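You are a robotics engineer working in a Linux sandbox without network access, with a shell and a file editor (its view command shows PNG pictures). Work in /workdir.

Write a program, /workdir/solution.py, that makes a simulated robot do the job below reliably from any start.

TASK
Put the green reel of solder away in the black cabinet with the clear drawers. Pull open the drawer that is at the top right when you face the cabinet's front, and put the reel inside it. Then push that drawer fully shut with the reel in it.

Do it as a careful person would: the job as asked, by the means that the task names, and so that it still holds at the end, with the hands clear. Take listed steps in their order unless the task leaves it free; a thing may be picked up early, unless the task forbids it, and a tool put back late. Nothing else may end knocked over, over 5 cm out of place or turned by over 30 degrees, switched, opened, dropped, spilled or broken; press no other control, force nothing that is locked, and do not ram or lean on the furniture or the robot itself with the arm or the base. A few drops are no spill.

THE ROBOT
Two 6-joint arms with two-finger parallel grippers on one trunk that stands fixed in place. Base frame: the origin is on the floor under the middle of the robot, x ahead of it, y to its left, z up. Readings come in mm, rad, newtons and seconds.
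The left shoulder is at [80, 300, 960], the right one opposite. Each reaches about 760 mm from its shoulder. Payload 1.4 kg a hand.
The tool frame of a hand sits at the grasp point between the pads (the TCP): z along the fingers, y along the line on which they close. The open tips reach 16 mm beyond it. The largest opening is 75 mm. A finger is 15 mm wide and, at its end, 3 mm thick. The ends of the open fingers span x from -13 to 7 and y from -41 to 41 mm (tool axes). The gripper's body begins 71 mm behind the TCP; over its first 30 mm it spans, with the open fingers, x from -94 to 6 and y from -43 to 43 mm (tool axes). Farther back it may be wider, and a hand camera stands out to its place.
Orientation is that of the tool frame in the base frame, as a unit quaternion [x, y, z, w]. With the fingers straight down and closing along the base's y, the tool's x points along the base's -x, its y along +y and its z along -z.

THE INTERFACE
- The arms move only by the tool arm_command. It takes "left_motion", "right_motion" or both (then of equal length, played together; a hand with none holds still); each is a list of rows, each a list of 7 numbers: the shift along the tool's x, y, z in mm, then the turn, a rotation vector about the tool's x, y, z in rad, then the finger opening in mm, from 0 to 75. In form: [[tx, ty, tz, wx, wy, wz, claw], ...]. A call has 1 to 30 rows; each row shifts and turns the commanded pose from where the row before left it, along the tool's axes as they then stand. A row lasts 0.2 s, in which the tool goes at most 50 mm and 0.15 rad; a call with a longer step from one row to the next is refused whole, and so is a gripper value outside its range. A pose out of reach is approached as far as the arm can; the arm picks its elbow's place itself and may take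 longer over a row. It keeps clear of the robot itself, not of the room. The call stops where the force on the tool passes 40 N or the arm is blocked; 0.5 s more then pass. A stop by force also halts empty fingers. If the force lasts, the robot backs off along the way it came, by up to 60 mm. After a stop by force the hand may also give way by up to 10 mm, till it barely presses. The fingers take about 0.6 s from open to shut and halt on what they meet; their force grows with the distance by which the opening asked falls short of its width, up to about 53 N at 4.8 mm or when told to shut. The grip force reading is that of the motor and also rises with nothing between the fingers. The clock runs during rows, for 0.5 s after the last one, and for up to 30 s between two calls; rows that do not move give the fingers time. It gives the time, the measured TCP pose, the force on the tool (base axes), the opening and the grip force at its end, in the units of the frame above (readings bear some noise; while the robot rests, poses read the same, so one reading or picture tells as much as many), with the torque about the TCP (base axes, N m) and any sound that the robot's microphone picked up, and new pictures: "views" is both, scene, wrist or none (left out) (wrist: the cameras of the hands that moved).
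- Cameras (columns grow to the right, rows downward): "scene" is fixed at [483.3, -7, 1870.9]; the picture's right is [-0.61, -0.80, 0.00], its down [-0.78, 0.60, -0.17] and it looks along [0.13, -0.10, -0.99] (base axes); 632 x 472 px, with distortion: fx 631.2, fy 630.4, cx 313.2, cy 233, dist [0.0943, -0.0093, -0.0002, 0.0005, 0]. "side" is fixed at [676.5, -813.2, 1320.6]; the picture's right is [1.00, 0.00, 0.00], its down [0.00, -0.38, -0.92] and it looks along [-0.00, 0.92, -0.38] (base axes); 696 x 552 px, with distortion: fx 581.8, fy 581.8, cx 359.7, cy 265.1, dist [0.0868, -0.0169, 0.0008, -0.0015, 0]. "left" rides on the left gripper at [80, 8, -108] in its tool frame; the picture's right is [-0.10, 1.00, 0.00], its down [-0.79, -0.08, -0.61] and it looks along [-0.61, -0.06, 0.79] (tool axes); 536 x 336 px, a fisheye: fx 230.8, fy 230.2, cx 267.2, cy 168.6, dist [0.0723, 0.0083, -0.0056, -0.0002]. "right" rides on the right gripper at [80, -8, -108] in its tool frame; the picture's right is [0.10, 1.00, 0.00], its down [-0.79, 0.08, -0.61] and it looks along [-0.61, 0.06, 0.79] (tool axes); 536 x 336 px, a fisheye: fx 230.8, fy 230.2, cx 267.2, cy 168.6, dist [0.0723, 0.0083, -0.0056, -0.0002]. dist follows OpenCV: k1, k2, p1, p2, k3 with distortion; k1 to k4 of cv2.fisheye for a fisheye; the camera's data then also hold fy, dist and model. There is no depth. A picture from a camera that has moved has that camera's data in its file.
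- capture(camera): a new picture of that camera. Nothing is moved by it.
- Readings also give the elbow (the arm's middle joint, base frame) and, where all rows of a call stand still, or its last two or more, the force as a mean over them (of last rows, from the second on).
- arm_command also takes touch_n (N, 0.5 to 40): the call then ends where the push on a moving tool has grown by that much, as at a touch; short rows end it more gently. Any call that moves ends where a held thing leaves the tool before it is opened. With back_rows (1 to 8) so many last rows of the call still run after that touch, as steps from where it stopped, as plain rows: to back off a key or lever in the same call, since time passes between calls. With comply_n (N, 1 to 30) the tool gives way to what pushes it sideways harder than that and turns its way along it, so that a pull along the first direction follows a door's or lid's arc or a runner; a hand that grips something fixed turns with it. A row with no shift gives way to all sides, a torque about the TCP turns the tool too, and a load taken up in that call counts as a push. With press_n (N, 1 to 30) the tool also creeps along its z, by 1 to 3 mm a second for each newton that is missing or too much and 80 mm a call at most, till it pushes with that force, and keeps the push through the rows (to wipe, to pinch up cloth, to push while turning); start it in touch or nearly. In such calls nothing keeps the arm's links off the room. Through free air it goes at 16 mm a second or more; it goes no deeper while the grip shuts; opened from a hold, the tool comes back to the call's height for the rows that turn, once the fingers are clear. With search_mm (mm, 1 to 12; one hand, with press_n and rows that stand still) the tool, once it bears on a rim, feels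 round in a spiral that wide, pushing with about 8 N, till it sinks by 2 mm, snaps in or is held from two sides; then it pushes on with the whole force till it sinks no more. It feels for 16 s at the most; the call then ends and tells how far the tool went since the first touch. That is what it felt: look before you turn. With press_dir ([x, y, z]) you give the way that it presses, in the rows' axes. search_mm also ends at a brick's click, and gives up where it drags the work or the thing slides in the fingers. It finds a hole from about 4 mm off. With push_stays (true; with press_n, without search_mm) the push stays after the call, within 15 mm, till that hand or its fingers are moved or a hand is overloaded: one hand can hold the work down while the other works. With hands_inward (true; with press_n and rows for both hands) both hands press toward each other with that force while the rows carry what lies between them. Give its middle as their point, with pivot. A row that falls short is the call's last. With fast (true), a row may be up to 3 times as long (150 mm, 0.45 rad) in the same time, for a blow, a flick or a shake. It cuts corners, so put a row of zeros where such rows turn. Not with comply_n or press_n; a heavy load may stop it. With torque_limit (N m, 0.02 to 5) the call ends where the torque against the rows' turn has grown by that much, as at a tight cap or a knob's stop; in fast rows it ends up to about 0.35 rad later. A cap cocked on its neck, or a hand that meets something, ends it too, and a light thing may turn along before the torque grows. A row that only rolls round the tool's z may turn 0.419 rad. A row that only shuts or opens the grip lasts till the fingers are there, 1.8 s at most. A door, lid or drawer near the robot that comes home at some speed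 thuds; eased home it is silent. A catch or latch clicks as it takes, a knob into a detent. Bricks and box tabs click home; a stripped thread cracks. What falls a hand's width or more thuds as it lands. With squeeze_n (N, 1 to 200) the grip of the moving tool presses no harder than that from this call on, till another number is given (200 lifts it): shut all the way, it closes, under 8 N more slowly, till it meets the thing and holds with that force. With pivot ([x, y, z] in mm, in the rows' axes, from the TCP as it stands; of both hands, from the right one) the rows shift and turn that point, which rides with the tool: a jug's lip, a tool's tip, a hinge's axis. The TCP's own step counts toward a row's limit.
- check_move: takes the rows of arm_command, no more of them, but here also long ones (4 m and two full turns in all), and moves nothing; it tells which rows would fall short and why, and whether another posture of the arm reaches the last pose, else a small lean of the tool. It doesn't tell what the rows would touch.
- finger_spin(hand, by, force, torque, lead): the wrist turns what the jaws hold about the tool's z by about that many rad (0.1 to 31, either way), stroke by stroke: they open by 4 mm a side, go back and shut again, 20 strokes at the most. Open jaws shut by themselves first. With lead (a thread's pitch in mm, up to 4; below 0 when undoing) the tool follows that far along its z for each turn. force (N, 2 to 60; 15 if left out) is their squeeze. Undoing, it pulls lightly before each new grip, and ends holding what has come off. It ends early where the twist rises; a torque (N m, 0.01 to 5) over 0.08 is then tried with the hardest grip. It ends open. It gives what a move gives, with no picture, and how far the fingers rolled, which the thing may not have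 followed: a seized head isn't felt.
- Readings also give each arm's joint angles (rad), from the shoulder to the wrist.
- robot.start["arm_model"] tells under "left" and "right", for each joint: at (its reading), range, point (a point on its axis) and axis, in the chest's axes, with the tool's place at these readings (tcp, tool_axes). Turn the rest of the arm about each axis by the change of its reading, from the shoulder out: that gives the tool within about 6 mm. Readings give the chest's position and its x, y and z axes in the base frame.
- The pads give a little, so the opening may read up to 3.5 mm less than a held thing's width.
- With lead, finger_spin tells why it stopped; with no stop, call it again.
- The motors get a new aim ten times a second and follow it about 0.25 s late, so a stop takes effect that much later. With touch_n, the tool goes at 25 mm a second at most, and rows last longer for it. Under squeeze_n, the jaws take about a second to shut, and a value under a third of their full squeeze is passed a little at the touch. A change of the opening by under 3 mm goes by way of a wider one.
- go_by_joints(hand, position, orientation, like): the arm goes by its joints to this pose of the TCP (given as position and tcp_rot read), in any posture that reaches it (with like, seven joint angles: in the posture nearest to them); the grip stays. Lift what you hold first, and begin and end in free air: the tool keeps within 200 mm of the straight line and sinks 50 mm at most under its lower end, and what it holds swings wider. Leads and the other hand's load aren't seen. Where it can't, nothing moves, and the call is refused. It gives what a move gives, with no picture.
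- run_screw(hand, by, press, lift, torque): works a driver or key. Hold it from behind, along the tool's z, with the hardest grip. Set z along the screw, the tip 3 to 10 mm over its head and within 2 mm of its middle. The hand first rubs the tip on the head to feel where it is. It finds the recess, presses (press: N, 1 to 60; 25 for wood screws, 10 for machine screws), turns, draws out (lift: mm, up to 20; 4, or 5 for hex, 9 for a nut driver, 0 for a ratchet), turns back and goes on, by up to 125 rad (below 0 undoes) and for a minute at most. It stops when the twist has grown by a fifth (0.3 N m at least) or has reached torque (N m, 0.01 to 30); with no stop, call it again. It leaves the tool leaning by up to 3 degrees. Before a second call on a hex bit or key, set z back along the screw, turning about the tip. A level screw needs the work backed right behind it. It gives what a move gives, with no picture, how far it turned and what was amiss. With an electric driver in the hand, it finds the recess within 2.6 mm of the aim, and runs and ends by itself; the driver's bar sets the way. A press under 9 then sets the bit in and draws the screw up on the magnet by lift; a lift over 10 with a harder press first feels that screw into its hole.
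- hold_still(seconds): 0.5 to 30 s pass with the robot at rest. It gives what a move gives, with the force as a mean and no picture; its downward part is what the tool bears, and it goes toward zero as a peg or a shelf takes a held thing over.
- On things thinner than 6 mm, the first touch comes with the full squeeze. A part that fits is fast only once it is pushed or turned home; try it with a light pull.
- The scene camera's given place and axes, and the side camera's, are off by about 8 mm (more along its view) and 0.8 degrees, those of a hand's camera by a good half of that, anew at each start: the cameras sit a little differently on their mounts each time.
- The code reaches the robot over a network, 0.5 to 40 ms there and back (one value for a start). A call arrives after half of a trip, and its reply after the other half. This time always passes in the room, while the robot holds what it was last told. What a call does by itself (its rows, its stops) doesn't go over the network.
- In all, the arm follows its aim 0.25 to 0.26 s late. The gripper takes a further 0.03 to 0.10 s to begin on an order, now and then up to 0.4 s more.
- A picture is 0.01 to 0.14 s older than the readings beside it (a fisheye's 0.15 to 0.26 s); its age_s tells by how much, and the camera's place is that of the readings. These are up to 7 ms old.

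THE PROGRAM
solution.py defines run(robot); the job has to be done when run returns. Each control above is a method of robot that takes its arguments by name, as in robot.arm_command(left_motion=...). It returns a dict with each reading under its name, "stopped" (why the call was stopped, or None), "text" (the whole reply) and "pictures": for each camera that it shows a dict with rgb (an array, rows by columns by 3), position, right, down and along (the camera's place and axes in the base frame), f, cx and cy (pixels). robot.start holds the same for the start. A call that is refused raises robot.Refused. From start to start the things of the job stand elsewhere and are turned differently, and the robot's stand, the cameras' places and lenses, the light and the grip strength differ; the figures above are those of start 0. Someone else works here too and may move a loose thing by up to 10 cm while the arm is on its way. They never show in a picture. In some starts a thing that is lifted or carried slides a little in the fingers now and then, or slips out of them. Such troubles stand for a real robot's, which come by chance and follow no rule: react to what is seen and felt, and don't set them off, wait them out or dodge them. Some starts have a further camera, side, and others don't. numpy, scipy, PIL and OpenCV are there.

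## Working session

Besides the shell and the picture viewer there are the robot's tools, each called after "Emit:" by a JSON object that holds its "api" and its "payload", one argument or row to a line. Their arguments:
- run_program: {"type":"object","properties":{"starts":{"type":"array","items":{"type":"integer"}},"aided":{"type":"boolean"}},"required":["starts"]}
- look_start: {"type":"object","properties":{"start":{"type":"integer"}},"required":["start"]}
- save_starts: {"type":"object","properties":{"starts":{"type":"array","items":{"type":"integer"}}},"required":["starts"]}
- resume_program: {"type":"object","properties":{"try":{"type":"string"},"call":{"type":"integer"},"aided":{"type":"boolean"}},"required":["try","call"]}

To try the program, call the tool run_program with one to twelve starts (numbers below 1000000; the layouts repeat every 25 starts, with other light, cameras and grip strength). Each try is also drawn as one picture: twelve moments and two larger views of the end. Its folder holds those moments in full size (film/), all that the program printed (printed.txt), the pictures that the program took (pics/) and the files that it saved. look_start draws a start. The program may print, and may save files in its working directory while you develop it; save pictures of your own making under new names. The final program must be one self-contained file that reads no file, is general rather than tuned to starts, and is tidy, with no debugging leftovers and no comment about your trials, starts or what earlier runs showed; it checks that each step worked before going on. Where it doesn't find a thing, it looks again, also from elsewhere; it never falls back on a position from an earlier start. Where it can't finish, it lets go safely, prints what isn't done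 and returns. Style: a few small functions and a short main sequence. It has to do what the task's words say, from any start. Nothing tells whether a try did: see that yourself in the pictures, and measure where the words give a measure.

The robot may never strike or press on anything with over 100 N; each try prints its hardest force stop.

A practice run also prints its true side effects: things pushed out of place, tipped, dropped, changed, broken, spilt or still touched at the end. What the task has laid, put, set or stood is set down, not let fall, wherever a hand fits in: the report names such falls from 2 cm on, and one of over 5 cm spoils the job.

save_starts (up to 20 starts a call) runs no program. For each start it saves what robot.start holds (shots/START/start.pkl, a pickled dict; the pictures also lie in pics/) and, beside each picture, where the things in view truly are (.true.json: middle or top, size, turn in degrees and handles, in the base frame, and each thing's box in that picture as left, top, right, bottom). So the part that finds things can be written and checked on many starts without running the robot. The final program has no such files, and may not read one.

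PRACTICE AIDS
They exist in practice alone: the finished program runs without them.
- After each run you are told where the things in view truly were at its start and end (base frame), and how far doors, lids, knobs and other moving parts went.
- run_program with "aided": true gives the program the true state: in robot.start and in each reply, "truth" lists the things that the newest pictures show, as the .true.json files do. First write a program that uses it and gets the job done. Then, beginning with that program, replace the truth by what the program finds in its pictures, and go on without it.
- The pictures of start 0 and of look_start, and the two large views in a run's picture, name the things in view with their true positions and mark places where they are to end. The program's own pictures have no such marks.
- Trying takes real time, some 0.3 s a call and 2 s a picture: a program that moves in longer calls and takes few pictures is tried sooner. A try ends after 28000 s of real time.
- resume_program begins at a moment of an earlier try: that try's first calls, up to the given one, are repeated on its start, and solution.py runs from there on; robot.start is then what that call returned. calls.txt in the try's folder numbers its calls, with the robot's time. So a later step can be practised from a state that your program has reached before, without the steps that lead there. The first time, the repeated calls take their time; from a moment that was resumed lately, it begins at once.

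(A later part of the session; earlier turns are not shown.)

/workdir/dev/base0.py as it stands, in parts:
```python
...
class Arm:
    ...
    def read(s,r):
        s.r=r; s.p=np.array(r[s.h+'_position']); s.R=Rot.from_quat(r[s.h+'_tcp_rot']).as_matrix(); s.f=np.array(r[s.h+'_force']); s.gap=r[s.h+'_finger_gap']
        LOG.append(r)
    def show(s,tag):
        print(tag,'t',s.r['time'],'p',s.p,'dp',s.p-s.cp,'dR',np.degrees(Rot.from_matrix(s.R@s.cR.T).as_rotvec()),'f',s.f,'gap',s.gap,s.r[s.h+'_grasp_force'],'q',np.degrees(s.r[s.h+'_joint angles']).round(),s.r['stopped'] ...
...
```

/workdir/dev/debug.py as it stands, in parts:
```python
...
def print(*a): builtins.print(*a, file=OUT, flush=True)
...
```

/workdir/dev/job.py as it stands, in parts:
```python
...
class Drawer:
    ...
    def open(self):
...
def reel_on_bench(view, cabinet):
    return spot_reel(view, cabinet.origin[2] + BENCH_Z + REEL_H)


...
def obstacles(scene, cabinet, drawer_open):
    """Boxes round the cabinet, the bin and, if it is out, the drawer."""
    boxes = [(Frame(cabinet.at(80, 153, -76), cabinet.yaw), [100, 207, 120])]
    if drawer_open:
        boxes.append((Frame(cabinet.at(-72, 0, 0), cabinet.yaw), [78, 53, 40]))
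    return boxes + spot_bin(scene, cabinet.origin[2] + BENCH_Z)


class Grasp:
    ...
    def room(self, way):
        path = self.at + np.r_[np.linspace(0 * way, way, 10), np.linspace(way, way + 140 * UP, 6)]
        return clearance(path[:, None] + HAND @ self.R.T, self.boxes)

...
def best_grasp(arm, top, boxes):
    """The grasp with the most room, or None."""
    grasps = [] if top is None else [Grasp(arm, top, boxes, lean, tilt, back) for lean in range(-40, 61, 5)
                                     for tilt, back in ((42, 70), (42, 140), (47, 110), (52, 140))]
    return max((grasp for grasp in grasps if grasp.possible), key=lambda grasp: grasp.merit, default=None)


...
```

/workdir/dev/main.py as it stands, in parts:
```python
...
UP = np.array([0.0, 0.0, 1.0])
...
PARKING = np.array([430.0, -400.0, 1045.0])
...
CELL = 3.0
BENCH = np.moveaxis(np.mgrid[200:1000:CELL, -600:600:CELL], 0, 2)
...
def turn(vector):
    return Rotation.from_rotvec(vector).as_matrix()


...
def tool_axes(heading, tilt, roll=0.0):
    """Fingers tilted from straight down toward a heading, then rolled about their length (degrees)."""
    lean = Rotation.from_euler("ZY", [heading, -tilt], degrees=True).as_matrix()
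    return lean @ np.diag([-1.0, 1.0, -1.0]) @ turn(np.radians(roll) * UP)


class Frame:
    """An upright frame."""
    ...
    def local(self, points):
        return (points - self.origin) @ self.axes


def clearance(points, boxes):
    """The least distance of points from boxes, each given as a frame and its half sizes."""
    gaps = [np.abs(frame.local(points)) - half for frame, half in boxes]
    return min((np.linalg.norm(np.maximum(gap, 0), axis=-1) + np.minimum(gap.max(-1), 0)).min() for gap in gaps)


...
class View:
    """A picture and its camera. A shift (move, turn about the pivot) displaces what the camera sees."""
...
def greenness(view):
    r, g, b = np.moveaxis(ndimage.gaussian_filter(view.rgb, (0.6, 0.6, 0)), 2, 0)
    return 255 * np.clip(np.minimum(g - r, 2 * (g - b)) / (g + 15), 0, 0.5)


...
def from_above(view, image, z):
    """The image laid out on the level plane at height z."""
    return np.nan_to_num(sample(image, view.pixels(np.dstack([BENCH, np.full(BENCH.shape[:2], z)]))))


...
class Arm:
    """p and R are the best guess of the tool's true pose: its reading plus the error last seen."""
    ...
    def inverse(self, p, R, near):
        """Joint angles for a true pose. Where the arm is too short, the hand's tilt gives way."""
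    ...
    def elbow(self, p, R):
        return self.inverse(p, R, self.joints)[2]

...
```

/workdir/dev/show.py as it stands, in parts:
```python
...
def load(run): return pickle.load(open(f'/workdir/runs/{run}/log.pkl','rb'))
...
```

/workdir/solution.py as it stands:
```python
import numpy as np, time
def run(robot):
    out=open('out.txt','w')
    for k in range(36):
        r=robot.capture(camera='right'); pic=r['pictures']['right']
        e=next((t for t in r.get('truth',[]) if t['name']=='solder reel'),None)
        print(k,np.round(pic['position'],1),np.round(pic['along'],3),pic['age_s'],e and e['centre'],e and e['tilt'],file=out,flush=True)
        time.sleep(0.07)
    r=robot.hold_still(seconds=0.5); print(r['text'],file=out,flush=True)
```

```bash
cd /workdir; cat > dev/a16.py <<'EOF'
import sys,glob,time
__name__='x'
exec(open('/workdir/dev/show.py').read()); exec(open('/workdir/dev/job.py').read())
np.set_printoptions(precision=1, suppress=True, linewidth=220)
class R_: pass
import json
def things(n): return {t['name']:t for t in (lambda j: j if isinstance(j,list) else j.get('things',j))(json.load(open(f'/workdir/shots/{n}/pics/000_scene.true.json')))}
def truecab(T):
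    t=T['top right small parts cabinet drawer']
    yaw=np.degrees(np.arctan2(-t['axis'][1], -t['axis'][0])); axes = turn(np.radians(yaw) * UP)
    return Frame(np.array(t['handles'][0]) + axes @ [10, 0, -5.5], yaw)
if sys.argv[1]=='fp':
    res=[]
    for n in range(100):
        v=View(pickle.load(open(f'/workdir/shots/{n}/start.pkl','rb'))['pictures']['scene'])
        r = np.hypot(*np.mgrid[-48:49:CELL, -48:49:CELL]); disc, ring = (r > 12) & (r < 26), (r > 38) & (r < 48)
        m = cv2.filter2D(from_above(v, greenness(v), 768), -1, disc / disc.sum() - 3 * ring / ring.sum())
        b=np.unravel_index(m.argmax(),m.shape); m2=np.where(np.linalg.norm(BENCH-BENCH[b],axis=2)>45,m,0)
        res.append((m.max(),m2.max()))
    res=np.array(res); print(np.sort(res[:,0])[:10],np.sort(res[:,1])[-10:])
else:
  for n in map(int,sys.argv[2:]):
    rob=R_(); rob.start=pickle.load(open(f'/workdir/shots/{n}/start.pkl','rb')); arm=Arm(rob); T=things(n); cab=truecab(T)
    arm.joints=arm.inverse(PARKING,tool_axes(0,50),arm.joints)
    sc=View(rob.start['pictures']['scene']); top=reel_on_bench(sc,cab); bo,bs=obstacles(sc,cab,True),obstacles(sc,cab,False)
    print(n,cab.yaw.round(),cab.origin,cab.local(top),len(bs))
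    for dx in (90,60,30,0,-30,-60,-90):
        row=''
        for dy in (90,60,30,0,-30,-60,-90):
            p=top+cab.axes@[dx,dy,0]
            if np.hypot(dx,dy)>101 or clearance(p[None],bs)<30: row+='    .    '; continue
            g=best_grasp(arm,p,bo); tag='o'
            if not g: g=best_grasp(arm,p,bs); tag='S'
            row+=f' {tag}{g.room(g.way):3.0f}e{np.degrees(arm.elbow(g.at,g.R)):3.0f}' if g else '   ----  '
        print(row)
EOF
python3 dev/a16.py fp; (python3 dev/a16.py g 0 5 9 1 > /tmp/g1 & python3 dev/a16.py g 11 3 7 10 > /tmp/g2; wait); cat /tmp/g1 /tmp/g2
```

```text
[78.4 84.3 89.5 90.2 90.3 91.9 96.3 97.2 97.6 98.7] [43.2 43.4 43.6 44.8 45.1 45.9 47.8 49.2 49.3 57.6]
0 -0.0 [787.  -73.  935.5] [ -80.  -140.  -167.5] 2
    .        .       ----     ----     ----      .        .    
    .        .       ----     ----     ----     ----      .    
   ----     ----   o  4e 37 o 28e 37 o 43e 49 o 71e 50 o 99e 50
    .        .     o  7e 42 o 24e 45 o 41e 45 o 70e 46 o 99e 47
    .        .     o  5e 39 o 30e 44 o 40e 64 o 69e 65 o 99e 65
    .        .     o 13e 40 o 30e 63 o 40e 78 o 69e 79    .    
    .        .     o 13e 60 o 30e 77 o 40e 89    .        .    
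5 -0.0 [787.  -73.  935.5] [-107.  -122.  -167.5] 2
    .        .       ----     ----     ----      .        .    
    .        .     S  0e 33 o 23e 39 o 42e 45 o 68e 47    .    
   ----     ----   o  3e 49 o 31e 41 o 38e 40 o 66e 43 o 94e 44
    .        .     o  2e 32 o 25e 39 o 35e 61 o 64e 63 o 94e 63
    .        .        .     o 32e 40 o 34e 76 o 63e 77 o 93e 78
    .        .        .     o 32e 60 o 34e 87 o 64e 89    .    
    .        .        .     o 33e 74 o 34e 98    .        .    
9 -0.0 [787.  -73.  935.5] [-122.  -116.  -167.5] 2
    .        .       ----     ----     ----      .        .    
    .       ----     ----   o 14e 41 o 30e 43 o 58e 45    .    
    .        .        .     o 11e 47 o 30e 49 o 55e 54 o 85e 55
    .        .        .     o 21e 39 o 26e 68 o 55e 70 o 84e 71
    .        .        .     o 24e 50 o 26e 81 o 55e 83 o 84e 84
    .        .        .     o 25e 67 o 25e 93 o 55e 94    .    
    .        .        .     o 25e 79 o 25e102    .        .    
1 -0.0 [ 787.  -173.   935.5] [ -98.   -94.  -167.5] 2
    .        .        .       ----     ----      .        .    
    .        .        .     S 14e 34 o 23e 38 o 40e 40    .    
   ----     ----     ----   o  5e 52 o 30e 41 o 41e 51 o 67e 50
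    .        .        .     o 13e 38 o 30e 61 o 42e 58 o 69e 57
    .        .        .     o 17e 39 o 30e 53 o 44e 73 o 71e 73
    .        .        .     o 17e 60 o 30e 91 o 48e 86    .    
    .        .        .     o 17e 74 o 30e101    .        .    
11 -0.0 [ 787.  -173.   935.5] [-125.  -127.  -167.5] 2
    .        .       ----   o 14e 31 o 32e 34    .        .    
    .       ----     ----   o 15e 45 o 32e 45 o 43e 47    .    
    .        .       ----   o 11e 44 o 29e 43 o 45e 55 o 72e 53
    .        .        .     o 14e 49 o 25e 68 o 46e 71 o 72e 69
    .        .        .     o 17e 59 o 29e 94 o 46e 84 o 73e 82
    .        .        .     o 17e 73 o 30e103 o 46e 94    .    
    .        .        .     o 18e 85 o 25e103    .        .    
3 -45.0 [ 717.1 -113.1  935.5] [-104.  -126.6 -167.5] 2
    .        .     o 31e 84 o 32e 86 o 50e 95    .        .    
    .        .     o 32e 90 o 31e 92 o 55e101 o 82e108    .    
   ----   o  8e 89 o 24e 92 o 29e 97 o 49e106 o 75e113 o103e120
    .        .     o 29e 94 o 30e 98 o 42e110 o 70e118 o 99e125
    .        .     o 28e101 o 33e102 o 43e114 o 72e122 o101e129
    .        .     o 21e108 o 31e106 o 45e117 o 74e125    .    
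    .        .     o 21e112 o 30e110 o 47e120    .        .    
7 -45.0 [ 717.1 -113.1  935.5] [-127.4 -111.7 -167.5] 2
    .        .     o 21e 86 o 30e 81 o 42e 95    .        .    
    .       ----   o 16e 89 o 32e 95 o 43e101 o 69e109    .    
    .        .     o 22e 91 o 32e 90 o 39e105 o 68e113 o 97e121
    .        .     o 22e 98 o 31e 96 o 41e109 o 70e117 o 99e124
    .        .     o 19e103 o 29e101 o 43e113 o 72e121 o101e128
    .        .     o 19e107 o 33e112 o 45e115 o 74e123    .    
    .        .     o 18e110 o 32e115 o 47e118    .        .    
10 -45.0 [ 717.1 -113.1  935.5] [-129.5  -88.4 -167.5] 2
    .        .        .     o 25e 87 o 33e 86    .        .    
    .     S  4e 73 o  5e 87 o 25e 94 o 31e 93 o 48e103    .    
 S  2e 43 S 12e 78 o  8e 87 o 29e 96 o 33e 97 o 50e107 o 77e115
    .        .     o 13e 95 o 29e 99 o 30e103 o 53e111 o 79e119
    .        .     o 14e 99 o 30e102 o 44e106 o 69e115 o 91e122
    .        .     o 13e102 o 30e106 o 46e109 o 75e117    .    
    .        .     o 18e104 o 32e108 o 48e111    .        .    
```

```bash
cd /workdir; cat > dev/moves.py <<'EOF'
import pickle,numpy as np,glob,sys
np.set_printoptions(precision=0, suppress=True, linewidth=220)
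for d in sorted(glob.glob('/workdir/runs/'+sys.argv[1]+'/log.pkl')):
    L=pickle.load(open(d,'rb')); last=None
    for r in L:
        e=next((t for t in r.get('truth') or [] if t['name']=='solder reel'),None)
        if e:
            c=np.array(e['centre'])
            if last is not None and c[2]<770 and last[2]<770 and np.linalg.norm(c-last)>20: print(d.split('/')[-2],last,'->',c,c-last,'reach',np.hypot(c[0]-80,c[1]+300).round(),'t',r.get('time'))
            last=c
EOF
python3 dev/moves.py '01[1-5]*'; cat dev/main.py dev/job.py dev/debug.py > solution.py; python3 -c "
import json
for n in (0,1,3):
    j=json.load(open(f'/workdir/shots/{n}/pics/000_scene.true.json')); j=j if isinstance(j,list) else j['things']
    print(n,[(t['name'],t['centre'],t.get('size')) for t in j if t['centre'][1]<50 and 'drawer' not in t['name']])"
```

```text
013_start0 [ 689. -197.  754.] -> [ 740. -223.  754.] [ 51. -26.   0.] reach 664.0 t 55.0
014_start11 [ 660. -277.  754.] -> [ 730. -318.  754.] [ 70. -41.   0.] reach 650.0 t 90.6
014_start29 [ 533. -115.  754.] -> [499. -61. 754.] [-34.  54.   0.] reach 482.0 t 100.7
015_start7 [ 556. -107.  754.] -> [622. -95. 754.] [66. 12.  0.] reach 579.0 t 101.3
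0 [('solder reel', [689.0, -197.0, 754.0], [54.0, 54.0, 28.0]), ('parts bin', [540.0, -50.0, 802.0], [150.0, 235.0, 125.0])]
1 [('solder reel', [684.0, -280.0, 754.0], [54.0, 54.0, 28.0]), ('parts bin', [540.0, -150.0, 802.0], [150.0, 235.0, 125.0]), ('used adapter board', [270.0, -100.0, 744.0], [52.0, 24.0, 8.0]), ('used adapter board', [595.0, -135.0, 748.0], [52.0, 24.0, 8.0])]Traceback (most recent call last):
  File "<string>", line 5, in <module>
    print(n,[(t['name'],t['centre'],t.get('size')) for t in j if t['centre'][1]<50 and 'drawer' not in t['name']])
                                                                 ~^^^^^^^^^^
KeyError: 'centre'
```

Emit:
{"api": "run_program", "payload": {
  "starts": [10,12,13,14,15,16,26,36],
  "aided": true
}}

```text
start 10: the program ran to its end; ended at 177 s after 56 calls; force stops 1, the hardest at 40 N; side effects: none; picture: runs/022_start10/film.png
truly, at the start (base frame, mm): top right small parts cabinet drawer middle [769.0, -165.0, 925.0], slid to 0.0 (shut 0.0, open 125.0); solder reel middle [571.0, -120.0, 754.0], turned 72.0 degrees; top right small parts cabinet drawer inside top [770.0, -166.0, 906.0], turned -135.0 degrees; used adapter board middle [403.0, 304.0, 744.0], turned -135.0 degrees; insulating tape middle [590.0, 244.0, 749.0], turned -135.0 degrees; parts bin middle [559.0, 78.0, 802.0], turned -135.0 degrees; pencil middle [580.0, 481.0, 744.0], turned -135.0 degrees; box of wood screws middle [668.0, -251.0, 766.0], turned -51.0 degrees; steel parts dish middle [721.0, 269.0, 761.0], turned -135.0 degrees; used adapter board middle [608.0, 49.0, 748.0], turned -149.0 degrees; used adapter board middle [607.0, 1.0, 748.0], turned -127.0 degrees; middle right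 small parts cabinet drawer middle [769.0, -165.0, 848.0], slid to 0.0 (shut 0.0, open 125.0); bottom right small parts cabinet drawer middle [769.0, -165.0, 770.0], slid to 0.0 (shut 0.0, open 125.0); tester's TEST key middle [800.0, 412.0, 764.0], slid to -0.0 (shut 0.0, open 2.0); pliers middle [803.0, 156.0, 748.0], turned -126.0 degrees
truly, at the end (base frame, mm): top right small parts cabinet drawer middle [769.0, -165.0, 925.0], slid to -0.0 (shut 0.0, open 125.0); solder reel middle [753.0, -152.0, 920.0], turned 72.0 degrees; top right small parts cabinet drawer inside top [770.0, -166.0, 906.0], turned -135.0 degrees; used adapter board middle [403.0, 304.0, 744.0], turned -135.0 degrees; insulating tape middle [590.0, 244.0, 749.0], turned -135.0 degrees; parts bin middle [559.0, 78.0, 802.0], turned -135.0 degrees; pencil middle [580.0, 481.0, 744.0], turned -135.0 degrees; steel parts dish middle [721.0, 269.0, 761.0], turned -135.0 degrees; used adapter board middle [608.0, 49.0, 748.0], turned -149.0 degrees; used adapter board middle [607.0, 1.0, 748.0], turned -127.0 degrees; box of wood screws middle [668.0, -251.0, 766.0], turned -51.0 degrees; tester's TEST key middle [800.0, 412.0, 764.0], slid to -0.0 (shut 0.0, open 2.0); pliers middle [803.0, 156.0, 748.0], turned -126.0 degrees
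truly, parts that move: top right small parts cabinet drawer slides from 0 (shut) to 125 (open) mm: 0 at the start, 0 to 124.8 on the way, -0 at the end; middle right small parts cabinet drawer slides from 0 (shut) to 125 (open) mm: 0 at the start, 0 to 0 on the way, 0 at the end; bottom right small parts cabinet drawer slides from 0 (shut) to 125 (open) mm: 0 at the start, 0 to 0 on the way, 0 at the end; tester's TEST key slides from 0 (shut) to 2 (open) mm: -0 at the start, -0 to -0 on the way, -0 at the end; top third small parts cabinet drawer slides from 0 (shut) to 125 (open) mm: 0 at the start, 0 to 0 on the way, 0 at the end; middle third small parts cabinet drawer slides from 0 (shut) to 125 (open) mm: 0 at the start, 0 to 0 on the way, 0 at the end; top second small parts cabinet drawer slides from 0 (shut) to 125 (open) mm: 0 at the start, 0 to 0 on the way, 0 at the end; bottom third small parts cabinet drawer slides from 0 (shut) to 125 (open) mm: 0 at the start, 0 to 0 on the way, 0 at the end

start 12: the program ran to its end; ended at 205 s after 67 calls; force stops 0; side effects: none; picture: runs/022_start12/film.png
truly, at the start (base frame, mm): top right small parts cabinet drawer middle [769.0, -165.0, 925.0], slid to 0.0 (shut 0.0, open 125.0); solder reel middle [554.0, -118.0, 754.0], turned 164.0 degrees; top right small parts cabinet drawer inside top [770.0, -166.0, 906.0], turned -135.0 degrees; used adapter board middle [403.0, 304.0, 744.0], turned -135.0 degrees; insulating tape middle [590.0, 244.0, 749.0], turned -135.0 degrees; pencil middle [580.0, 481.0, 744.0], turned -135.0 degrees; parts bin middle [559.0, 78.0, 802.0], turned -135.0 degrees; box of wood screws middle [668.0, -251.0, 766.0], turned -51.0 degrees;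 steel parts dish middle [721.0, 269.0, 761.0], turned -135.0 degrees; used adapter board middle [608.0, 49.0, 748.0], turned -149.0 degrees; used adapter board middle [607.0, 1.0, 748.0], turned -127.0 degrees; middle right small parts cabinet drawer middle [769.0, -165.0, 848.0], slid to 0.0 (shut 0.0, open 125.0); bottom right small parts cabinet drawer middle [769.0, -165.0, 770.0], slid to 0.0 (shut 0.0, open 125.0); tester's TEST key middle [800.0, 412.0, 764.0], slid to -0.0 (shut 0.0, open 2.0); pliers middle [803.0, 156.0, 748.0], turned -126.0 degrees
truly, at the end (base frame, mm): top right small parts cabinet drawer middle [769.0, -165.0, 925.0], slid to -0.0 (shut 0.0, open 125.0); solder reel middle [769.0, -153.0, 920.0], turned 168.0 degrees; top right small parts cabinet drawer inside top [770.0, -166.0, 906.0], turned -135.0 degrees; used adapter board middle [403.0, 304.0, 744.0], turned -135.0 degrees; insulating tape middle [590.0, 244.0, 749.0], turned -135.0 degrees; pencil middle [580.0, 481.0, 744.0], turned -135.0 degrees; parts bin middle [559.0, 78.0, 802.0], turned -135.0 degrees; steel parts dish middle [721.0, 269.0, 761.0], turned -135.0 degrees; used adapter board middle [608.0, 49.0, 748.0], turned -149.0 degrees; box of wood screws middle [668.0, -251.0, 766.0], turned -51.0 degrees; used adapter board middle [607.0, 1.0, 748.0], turned -127.0 degrees; tester's TEST key middle [800.0, 412.0, 764.0], slid to -0.0 (shut 0.0, open 2.0); middle right small parts cabinet drawer middle [769.0, -165.0, 848.0], slid to 0.0 (shut 0.0, open 125.0); pliers middle [803.0, 156.0, 748.0], turned -126.0 degrees
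truly, parts that move: top right small parts cabinet drawer slides from 0 (shut) to 125 (open) mm: 0 at the start, 0 to 124.8 on the way, -0 at the end; middle right small parts cabinet drawer slides from 0 (shut) to 125 (open) mm: 0 at the start, 0 to 0 on the way, 0 at the end; bottom right small parts cabinet drawer slides from 0 (shut) to 125 (open) mm: 0 at the start, 0 to 0 on the way, 0 at the end; tester's TEST key slides from 0 (shut) to 2 (open) mm: -0 at the start, -0 to -0 on the way, -0 at the end; top third small parts cabinet drawer slides from 0 (shut) to 125 (open) mm: 0 at the start, 0 to 0 on the way, 0 at the end; middle third small parts cabinet drawer slides from 0 (shut) to 125 (open) mm: 0 at the start, 0 to 0 on the way, 0 at the end; top second small parts cabinet drawer slides from 0 (shut) to 125 (open) mm: 0 at the start, 0 to 0 on the way, 0 at the end; bottom third small parts cabinet drawer slides from 0 (shut) to 125 (open) mm: 0 at the start, 0 to 0 on the way, 0 at the end

start 13: the program ran to its end; ended at 300 s after 97 calls; force stops 2, the hardest at 42 N; side effects: none; picture: runs/022_start13/film.png
truly, at the start (base frame, mm): top right small parts cabinet drawer middle [860.0, -73.0, 925.0], slid to 0.0 (shut 0.0, open 125.0); solder reel middle [669.0, -181.0, 754.0], turned 168.0 degrees; top right small parts cabinet drawer inside top [862.0, -73.0, 906.0], turned -90.0 degrees; tester's TEST key middle [474.0, 357.0, 764.0], slid to -0.0 (shut 0.0, open 2.0); cell tester's contact clip middle [465.0, 383.0, 770.0], turned to -0.0 degrees (shut 0.0, open 100.0); cell tester middle [495.0, 380.0, 754.0], turned -96.0 degrees; pencil middle [270.0, 250.0, 744.0], turned -90.0 degrees; steel parts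 dish middle [520.0, 200.0, 761.0], turned -90.0 degrees; rechargeable cell middle [488.0, 475.0, 742.0], turned -66.0 degrees; rechargeable cell middle [529.0, 448.0, 742.0], turned -116.0 degrees; insulating tape middle [445.0, 90.0, 749.0], turned -90.0 degrees; small circuit board middle [450.0, 520.0, 744.0], turned -83.0 degrees; cross screwdriver middle [660.0, 330.0, 755.0], turned -6.0 degrees; cell charger's contact clip middle [600.0, 475.0, 770.0], turned to -0.0 degrees (shut 0.0, open 100.0); small circuit board middle [542.0, 518.0, 744.0], turned -89.0 degrees; pliers middle [658.0, 178.0, 748.0], turned -81.0 degrees
truly, at the end (base frame, mm): top right small parts cabinet drawer middle [792.0, -73.0, 925.0], slid to 67.5 (shut 0.0, open 125.0); solder reel middle [777.0, -75.0, 920.0], turned 107.0 degrees; top right small parts cabinet drawer inside top [794.0, -73.0, 906.0], turned -90.0 degrees; tester's TEST key middle [474.0, 357.0, 764.0], slid to -0.0 (shut 0.0, open 2.0); cell tester's contact clip middle [465.0, 383.0, 770.0], turned to -0.0 degrees (shut 0.0, open 100.0); cell tester middle [495.0, 380.0, 754.0], turned -96.0 degrees; pencil middle [270.0, 250.0, 744.0], turned -90.0 degrees; steel parts dish middle [520.0, 200.0, 761.0], turned -90.0 degrees; rechargeable cell middle [488.0, 475.0, 742.0], turned -66.0 degrees; rechargeable cell middle [529.0, 448.0, 742.0], turned -116.0 degrees; insulating tape middle [445.0, 90.0, 749.0], turned -90.0 degrees; small circuit board middle [450.0, 520.0, 744.0], turned -83.0 degrees; cross screwdriver middle [660.0, 330.0, 755.0], turned -6.0 degrees; cell charger's contact clip middle [600.0, 475.0, 770.0], turned to -0.0 degrees (shut 0.0, open 100.0); small circuit board middle [542.0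, 518.0, 744.0], turned -89.0 degrees; pliers middle [658.0, 178.0, 748.0], turned -81.0 degrees
truly, parts that move: top right small parts cabinet drawer slides from 0 (shut) to 125 (open) mm: 0 at the start, 0 to 124.8 on the way, 67.5 at the end; tester's TEST key slides from 0 (shut) to 2 (open) mm: -0 at the start, -0 to -0 on the way, -0 at the end; cell tester's contact clip turns from 0 (shut) to 100 (open) degrees: -0 at the start, -0 to -0 on the way, -0 at the end; cell charger's contact clip turns from 0 (shut) to 100 (open) degrees: -0 at the start, -0 to -0 on the way, -0 at the end; top third small parts cabinet drawer slides from 0 (shut) to 125 (open) mm: 0 at the start, 0 to 0 on the way, 0 at the end; middle right small parts cabinet drawer slides from 0 (shut) to 125 (open) mm: 0 at the start, 0 to 0 on the way, 0 at the end; middle third small parts cabinet drawer slides from 0 (shut) to 125 (open) mm: 0 at the start, 0 to 0 on the way, 0 at the end; bottom right small parts cabinet drawer slides from 0 (shut) to 125 (open) mm: 0 at the start, 0 to 0 on the way, 0 at the end

start 14: the program ran to its end; ended at 271 s after 88 calls; force stops 2, the hardest at 40 N; side effects: none; picture: runs/022_start14/film.png
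truly, at the start (base frame, mm): top right small parts cabinet drawer middle [860.0, -73.0, 925.0], slid to 0.0 (shut 0.0, open 125.0); solder reel middle [680.0, -193.0, 754.0], turned 86.0 degrees; top right small parts cabinet drawer inside top [862.0, -73.0, 906.0], turned -90.0 degrees; tester's TEST key middle [474.0, 357.0, 764.0], slid to -0.0 (shut 0.0, open 2.0); cell tester's contact clip middle [465.0, 383.0, 770.0], turned to -0.0 degrees (shut 0.0, open 100.0); cell tester middle [495.0, 380.0, 754.0], turned -96.0 degrees; pencil middle [270.0, 250.0, 744.0], turned -90.0 degrees; steel parts dish middle [520.0, 200.0, 761.0], turned -90.0 degrees; rechargeable cell middle [488.0, 475.0, 742.0], turned -66.0 degrees; rechargeable cell middle [529.0, 448.0, 742.0], turned -116.0 degrees; insulating tape middle [445.0, 90.0, 749.0], turned -90.0 degrees; small circuit board middle [450.0, 520.0, 744.0], turned -83.0 degrees; cross screwdriver middle [660.0, 330.0, 755.0], turned -6.0 degrees; cell charger's contact clip middle [600.0, 475.0, 770.0], turned to -0.0 degrees (shut 0.0, open 100.0); small circuit board middle [542.0, 518.0, 744.0], turned -89.0 degrees; pliers middle [658.0, 178.0, 748.0], turned -81.0 degrees
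truly, at the end (base frame, mm): top right small parts cabinet drawer middle [860.0, -73.0, 925.0], slid to -0.0 (shut 0.0, open 125.0); solder reel middle [826.0, -67.0, 920.0], turned 30.0 degrees; tester's TEST key middle [474.0, 357.0, 764.0], slid to -0.0 (shut 0.0, open 2.0); cell tester's contact clip middle [465.0, 383.0, 770.0], turned to -0.0 degrees (shut 0.0, open 100.0); cell tester middle [495.0, 380.0, 754.0], turned -96.0 degrees; pencil middle [270.0, 250.0, 744.0], turned -90.0 degrees; steel parts dish middle [520.0, 200.0, 761.0], turned -90.0 degrees; rechargeable cell middle [488.0, 475.0, 742.0], turned -66.0 degrees; rechargeable cell middle [529.0, 448.0, 742.0], turned -116.0 degrees; insulating tape middle [445.0, 90.0, 749.0], turned -90.0 degrees; small circuit board middle [450.0, 520.0, 744.0], turned -83.0 degrees; cross screwdriver middle [660.0, 330.0, 755.0], turned -6.0 degrees; cell charger's contact clip middle [600.0, 475.0, 770.0], turned to -0.0 degrees (shut 0.0, open 100.0); small circuit board middle [542.0, 518.0, 744.0], turned -89.0 degrees; pliers middle [658.0, 178.0, 748.0], turned -81.0 degrees; cell charger middle [641.0, 475.0, 757.0], turned -90.0 degrees
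truly, parts that move: top right small parts cabinet drawer slides from 0 (shut) to 125 (open) mm: 0 at the start, 0 to 124.8 on the way, -0 at the end; tester's TEST key slides from 0 (shut) to 2 (open) mm: -0 at the start, -0 to -0 on the way, -0 at the end; cell tester's contact clip turns from 0 (shut) to 100 (open) degrees: -0 at the start, -0 to -0 on the way, -0 at the end; cell charger's contact clip turns from 0 (shut) to 100 (open) degrees: -0 at the start, -0 to -0 on the way, -0 at the end; top third small parts cabinet drawer slides from 0 (shut) to 125 (open) mm: 0 at the start, 0 to 0 on the way, 0 at the end; middle right small parts cabinet drawer slides from 0 (shut) to 125 (open) mm: 0 at the start, 0 to 0 on the way, 0 at the end; middle third small parts cabinet drawer slides from 0 (shut) to 125 (open) mm: 0 at the start, 0 to 0 on the way, 0 at the end; bottom right small parts cabinet drawer slides from 0 (shut) to 125 (open) mm: 0 at the start, 0 to 0 on the way, 0 at the end

start 15: the program ran to its end; ended at 330 s after 105 calls; force stops 1, the hardest at 40 N; side effects: none; picture: runs/022_start15/film.png
truly, at the start (base frame, mm): top right small parts cabinet drawer middle [860.0, -73.0, 925.0], slid to 0.0 (shut 0.0, open 125.0); solder reel middle [655.0, -197.0, 754.0], turned -146.0 degrees; top right small parts cabinet drawer inside top [862.0, -73.0, 906.0], turned -90.0 degrees; tester's TEST key middle [474.0, 357.0, 764.0], slid to -0.0 (shut 0.0, open 2.0); cell tester's contact clip middle [465.0, 383.0, 770.0], turned to -0.0 degrees (shut 0.0, open 100.0); cell tester middle [495.0, 380.0, 754.0], turned -96.0 degrees; pencil middle [270.0, 250.0, 744.0], turned -90.0 degrees; steel parts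 dish middle [520.0, 200.0, 761.0], turned -90.0 degrees; rechargeable cell middle [488.0, 475.0, 742.0], turned -66.0 degrees; rechargeable cell middle [529.0, 448.0, 742.0], turned -116.0 degrees; insulating tape middle [445.0, 90.0, 749.0], turned -90.0 degrees; small circuit board middle [450.0, 520.0, 744.0], turned -83.0 degrees; cross screwdriver middle [660.0, 330.0, 755.0], turned -6.0 degrees; cell charger's contact clip middle [600.0, 475.0, 770.0], turned to -0.0 degrees (shut 0.0, open 100.0); small circuit board middle [542.0, 518.0, 744.0], turned -89.0 degrees; pliers middle [658.0, 178.0, 748.0], turned -81.0 degrees
truly, at the end (base frame, mm): top right small parts cabinet drawer middle [848.0, -73.0, 925.0], slid to 11.8 (shut 0.0, open 125.0); solder reel middle [836.0, -73.0, 920.0], turned 139.0 degrees; top right small parts cabinet drawer inside top [850.0, -73.0, 906.0], turned -90.0 degrees; tester's TEST key middle [474.0, 357.0, 764.0], slid to -0.0 (shut 0.0, open 2.0); cell tester's contact clip middle [465.0, 383.0, 770.0], turned to -0.0 degrees (shut 0.0, open 100.0); cell tester middle [495.0, 380.0, 754.0], turned -96.0 degrees; pencil middle [270.0, 250.0, 744.0], turned -90.0 degrees; steel parts dish middle [520.0, 200.0, 761.0], turned -90.0 degrees; rechargeable cell middle [488.0, 475.0, 742.0], turned -66.0 degrees; rechargeable cell middle [529.0, 448.0, 742.0], turned -116.0 degrees; insulating tape middle [445.0, 90.0, 749.0], turned -90.0 degrees; small circuit board middle [450.0, 520.0, 744.0], turned -83.0 degrees; cross screwdriver middle [660.0, 330.0, 755.0], turned -6.0 degrees; cell charger's contact clip middle [600.0, 475.0, 770.0], turned to -0.0 degrees (shut 0.0, open 100.0); small circuit board middle [542.0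, 518.0, 744.0], turned -89.0 degrees; pliers middle [658.0, 178.0, 748.0], turned -81.0 degrees
truly, parts that move: top right small parts cabinet drawer slides from 0 (shut) to 125 (open) mm: 0 at the start, 0 to 124.8 on the way, 11.8 at the end; tester's TEST key slides from 0 (shut) to 2 (open) mm: -0 at the start, -0 to -0 on the way, -0 at the end; cell tester's contact clip turns from 0 (shut) to 100 (open) degrees: -0 at the start, -0 to -0 on the way, -0 at the end; cell charger's contact clip turns from 0 (shut) to 100 (open) degrees: -0 at the start, -0 to -0 on the way, -0 at the end; top third small parts cabinet drawer slides from 0 (shut) to 125 (open) mm: 0 at the start, 0 to 0 on the way, 0 at the end; middle right small parts cabinet drawer slides from 0 (shut) to 125 (open) mm: 0 at the start, 0 to 0 on the way, 0 at the end; middle third small parts cabinet drawer slides from 0 (shut) to 125 (open) mm: 0 at the start, 0 to 0 on the way, 0 at the end; bottom right small parts cabinet drawer slides from 0 (shut) to 125 (open) mm: 0 at the start, 0 to 0 on the way, 0 at the end

start 16: the program ran to its end; ended at 204 s after 67 calls; force stops 0; side effects: none; picture: runs/022_start16/film.png
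truly, at the start (base frame, mm): top right small parts cabinet drawer middle [769.0, -165.0, 925.0], slid to 0.0 (shut 0.0, open 125.0); solder reel middle [525.0, -124.0, 754.0], turned 56.0 degrees; top right small parts cabinet drawer inside top [770.0, -166.0, 906.0], turned -135.0 degrees; used adapter board middle [403.0, 304.0, 744.0], turned -135.0 degrees; insulating tape middle [590.0, 244.0, 749.0], turned -135.0 degrees; box of wood screws middle [668.0, -251.0, 766.0], turned -51.0 degrees; pencil middle [580.0, 481.0, 744.0], turned -135.0 degrees; parts bin middle [559.0, 78.0, 802.0], turned -135.0 degrees; steel parts dish middle [721.0, 269.0, 761.0], turned -135.0 degrees; used adapter board middle [608.0, 49.0, 748.0], turned -149.0 degrees; used adapter board middle [607.0, 1.0, 748.0], turned -127.0 degrees; middle right small parts cabinet drawer middle [769.0, -165.0, 848.0], slid to 0.0 (shut 0.0, open 125.0); bottom right small parts cabinet drawer middle [769.0, -165.0, 770.0], slid to 0.0 (shut 0.0, open 125.0); tester's TEST key middle [800.0, 412.0, 764.0], slid to -0.0 (shut 0.0, open 2.0); pliers middle [803.0, 156.0, 748.0], turned -126.0 degrees
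truly, at the end (base frame, mm): top right small parts cabinet drawer middle [769.0, -165.0, 925.0], slid to -0.0 (shut 0.0, open 125.0); solder reel middle [762.0, -153.0, 920.0], turned 73.0 degrees; top right small parts cabinet drawer inside top [770.0, -166.0, 906.0], turned -135.0 degrees; used adapter board middle [403.0, 304.0, 744.0], turned -135.0 degrees; insulating tape middle [590.0, 244.0, 749.0], turned -135.0 degrees; pencil middle [580.0, 481.0, 744.0], turned -135.0 degrees; parts bin middle [559.0, 78.0, 802.0], turned -135.0 degrees; steel parts dish middle [721.0, 269.0, 761.0], turned -135.0 degrees; used adapter board middle [608.0, 49.0, 748.0], turned -149.0 degrees; used adapter board middle [607.0, 1.0, 748.0], turned -127.0 degrees; box of wood screws middle [668.0, -251.0, 766.0], turned -51.0 degrees; tester's TEST key middle [800.0, 412.0, 764.0], slid to -0.0 (shut 0.0, open 2.0); pliers middle [803.0, 156.0, 748.0], turned -126.0 degrees
truly, parts that move: top right small parts cabinet drawer slides from 0 (shut) to 125 (open) mm: 0 at the start, 0 to 124.8 on the way, -0 at the end; middle right small parts cabinet drawer slides from 0 (shut) to 125 (open) mm: 0 at the start, 0 to 0 on the way, 0 at the end; bottom right small parts cabinet drawer slides from 0 (shut) to 125 (open) mm: 0 at the start, 0 to 0 on the way, 0 at the end; tester's TEST key slides from 0 (shut) to 2 (open) mm: -0 at the start, -0 to -0 on the way, -0 at the end; top third small parts cabinet drawer slides from 0 (shut) to 125 (open) mm: 0 at the start, 0 to 0 on the way, 0 at the end; middle third small parts cabinet drawer slides from 0 (shut) to 125 (open) mm: 0 at the start, 0 to 0 on the way, 0 at the end; top second small parts cabinet drawer slides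 from 0 (shut) to 125 (open) mm: 0 at the start, 0 to 0 on the way, 0 at the end; bottom third small parts cabinet drawer slides from 0 (shut) to 125 (open) mm: 0 at the start, 0 to 0 on the way, 0 at the end

start 26: the program ran to its end; ended at 196 s after 62 calls; force stops 0; side effects: none; picture: runs/022_start26/film.png
truly, at the start (base frame, mm): top right small parts cabinet drawer middle [860.0, -173.0, 925.0], slid to 0.0 (shut 0.0, open 125.0); solder reel middle [684.0, -280.0, 754.0], turned 153.0 degrees; cell tester's contact clip middle [465.0, 283.0, 770.0], turned to -0.0 degrees (shut 0.0, open 100.0); tester's TEST key middle [474.0, 257.0, 764.0], slid to -0.0 (shut 0.0, open 2.0); cell tester middle [495.0, 280.0, 754.0], turned -96.0 degrees; rechargeable cell middle [488.0, 375.0, 742.0], turned -66.0 degrees; small circuit board middle [450.0, 420.0, 744.0], turned -83.0 degrees; rechargeable cell middle [529.0, 348.0, 742.0], turned -116.0 degrees; small circuit board middle [542.0, 418.0, 744.0], turned -89.0 degrees; parts bin middle [540.0, -150.0, 802.0], turned -90.0 degrees; pencil middle [270.0, 150.0, 744.0], turned -90.0 degrees; cell charger's contact clip middle [600.0, 375.0, 770.0], turned to -0.0 degrees (shut 0.0, open 100.0); steel parts dish middle [520.0, 100.0, 761.0], turned -90.0 degrees; used adapter board middle [270.0, -100.0, 744.0], turned -90.0 degrees; cell charger middle [641.0, 375.0, 757.0], turned -90.0 degrees; used adapter board middle [595.0, -135.0, 748.0], turned -104.0 degrees
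truly, at the end (base frame, mm): top right small parts cabinet drawer middle [860.0, -173.0, 925.0], slid to -0.0 (shut 0.0, open 125.0); solder reel middle [837.0, -174.0, 920.0], turned 110.0 degrees; top right small parts cabinet drawer inside top [862.0, -173.0, 906.0], turned -90.0 degrees; cell tester's contact clip middle [465.0, 283.0, 770.0], turned to -0.0 degrees (shut 0.0, open 100.0); tester's TEST key middle [474.0, 257.0, 764.0], slid to -0.0 (shut 0.0, open 2.0); cell tester middle [495.0, 280.0, 754.0], turned -96.0 degrees; rechargeable cell middle [488.0, 375.0, 742.0], turned -66.0 degrees; small circuit board middle [450.0, 420.0, 744.0], turned -83.0 degrees; rechargeable cell middle [529.0, 348.0, 742.0], turned -116.0 degrees; pencil middle [270.0, 150.0, 744.0], turned -90.0 degrees; cell charger's contact clip middle [600.0, 375.0, 770.0], turned to -0.0 degrees (shut 0.0, open 100.0); small screw middle [511.0, 122.0, 756.0], turned -24.0 degrees; steel parts dish middle [520.0, 100.0, 761.0], turned -90.0 degrees; cell charger middle [641.0, 375.0, 757.0], turned -90.0 degrees; cross screwdriver middle [660.0, 230.0, 755.0], turned -6.0 degrees; reflow plate's knob middle [645.0, 482.0, 765.0], turned to 0.0 degrees (shut 0.0, open 120.0)
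truly, parts that move: top right small parts cabinet drawer slides from 0 (shut) to 125 (open) mm: 0 at the start, 0 to 124.8 on the way, -0 at the end; cell tester's contact clip turns from 0 (shut) to 100 (open) degrees: -0 at the start, -0 to -0 on the way, -0 at the end; tester's TEST key slides from 0 (shut) to 2 (open) mm: -0 at the start, -0 to -0 on the way, -0 at the end; cell charger's contact clip turns from 0 (shut) to 100 (open) degrees: -0 at the start, -0 to -0 on the way, -0 at the end; reflow plate's knob turns from 0 (shut) to 120 (open) degrees: 0 at the start, 0 to 0 on the way, 0 at the end; top third small parts cabinet drawer slides from 0 (shut) to 125 (open) mm: 0 at the start, 0 to 0 on the way, 0 at the end; middle right small parts cabinet drawer slides from 0 (shut) to 125 (open) mm: 0 at the start, 0 to 0 on the way, 0 at the end; middle third small parts cabinet drawer slides from 0 (shut) to 125 (open) mm: 0 at the start, 0 to 0 on the way, 0 at the end

start 36: the program ran to its end; ended at 206 s after 66 calls; force stops 1, the hardest at 40 N; side effects: none; picture: runs/022_start36/film.png
truly, at the start (base frame, mm): top right small parts cabinet drawer middle [860.0, -173.0, 925.0], slid to 0.0 (shut 0.0, open 125.0); solder reel middle [660.0, -277.0, 754.0], turned -45.0 degrees; top right small parts cabinet drawer inside top [862.0, -173.0, 906.0], turned -90.0 degrees; cell tester's contact clip middle [465.0, 283.0, 770.0], turned to -0.0 degrees (shut 0.0, open 100.0); tester's TEST key middle [474.0, 257.0, 764.0], slid to -0.0 (shut 0.0, open 2.0); cell tester middle [495.0, 280.0, 754.0], turned -96.0 degrees; rechargeable cell middle [488.0, 375.0, 742.0], turned -66.0 degrees; small circuit board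 middle [450.0, 420.0, 744.0], turned -83.0 degrees; rechargeable cell middle [529.0, 348.0, 742.0], turned -116.0 degrees; small circuit board middle [542.0, 418.0, 744.0], turned -89.0 degrees; parts bin middle [540.0, -150.0, 802.0], turned -90.0 degrees; pencil middle [270.0, 150.0, 744.0], turned -90.0 degrees; cell charger's contact clip middle [600.0, 375.0, 770.0], turned to -0.0 degrees (shut 0.0, open 100.0); steel parts dish middle [520.0, 100.0, 761.0], turned -90.0 degrees; used adapter board middle [270.0, -100.0, 744.0], turned -90.0 degrees; cell charger middle [641.0, 375.0, 757.0], turned -90.0 degrees
truly, at the end (base frame, mm): top right small parts cabinet drawer middle [860.0, -173.0, 925.0], slid to -0.0 (shut 0.0, open 125.0); solder reel middle [835.0, -173.0, 920.0], turned -96.0 degrees; top right small parts cabinet drawer inside top [862.0, -173.0, 906.0], turned -90.0 degrees; cell tester's contact clip middle [465.0, 283.0, 770.0], turned to -0.0 degrees (shut 0.0, open 100.0); tester's TEST key middle [474.0, 257.0, 764.0], slid to -0.0 (shut 0.0, open 2.0); cell tester middle [495.0, 280.0, 754.0], turned -96.0 degrees; rechargeable cell middle [488.0, 375.0, 742.0], turned -66.0 degrees; small circuit board middle [450.0, 420.0, 744.0], turned -83.0 degrees; rechargeable cell middle [529.0, 348.0, 742.0], turned -116.0 degrees; small circuit board middle [542.0, 418.0, 744.0], turned -89.0 degrees; pencil middle [270.0, 150.0, 744.0], turned -90.0 degrees; cell charger's contact clip middle [600.0, 375.0, 770.0], turned to -0.0 degrees (shut 0.0, open 100.0); steel parts dish middle [520.0, 100.0, 761.0], turned -90.0 degrees; cell charger middle [641.0, 375.0, 757.0], turned -90.0 degrees; cross screwdriver middle [660.0, 230.0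, 755.0], turned -6.0 degrees; reflow plate's knob middle [645.0, 482.0, 765.0], turned to 0.0 degrees (shut 0.0, open 120.0)
truly, parts that move: top right small parts cabinet drawer slides from 0 (shut) to 125 (open) mm: 0 at the start, 0 to 124.8 on the way, -0 at the end; cell tester's contact clip turns from 0 (shut) to 100 (open) degrees: -0 at the start, -0 to -0 on the way, -0 at the end; tester's TEST key slides from 0 (shut) to 2 (open) mm: -0 at the start, -0 to -0 on the way, -0 at the end; cell charger's contact clip turns from 0 (shut) to 100 (open) degrees: -0 at the start, -0 to -0 on the way, -0 at the end; reflow plate's knob turns from 0 (shut) to 120 (open) degrees: 0 at the start, 0 to 0 on the way, 0 at the end; top third small parts cabinet drawer slides from 0 (shut) to 125 (open) mm: 0 at the start, 0 to 0 on the way, 0 at the end; middle right small parts cabinet drawer slides from 0 (shut) to 125 (open) mm: 0 at the start, 0 to 0 on the way, 0 at the end; middle third small parts cabinet drawer slides from 0 (shut) to 125 (open) mm: 0 at the start, 0 to 0 on the way, 0 at the end
```

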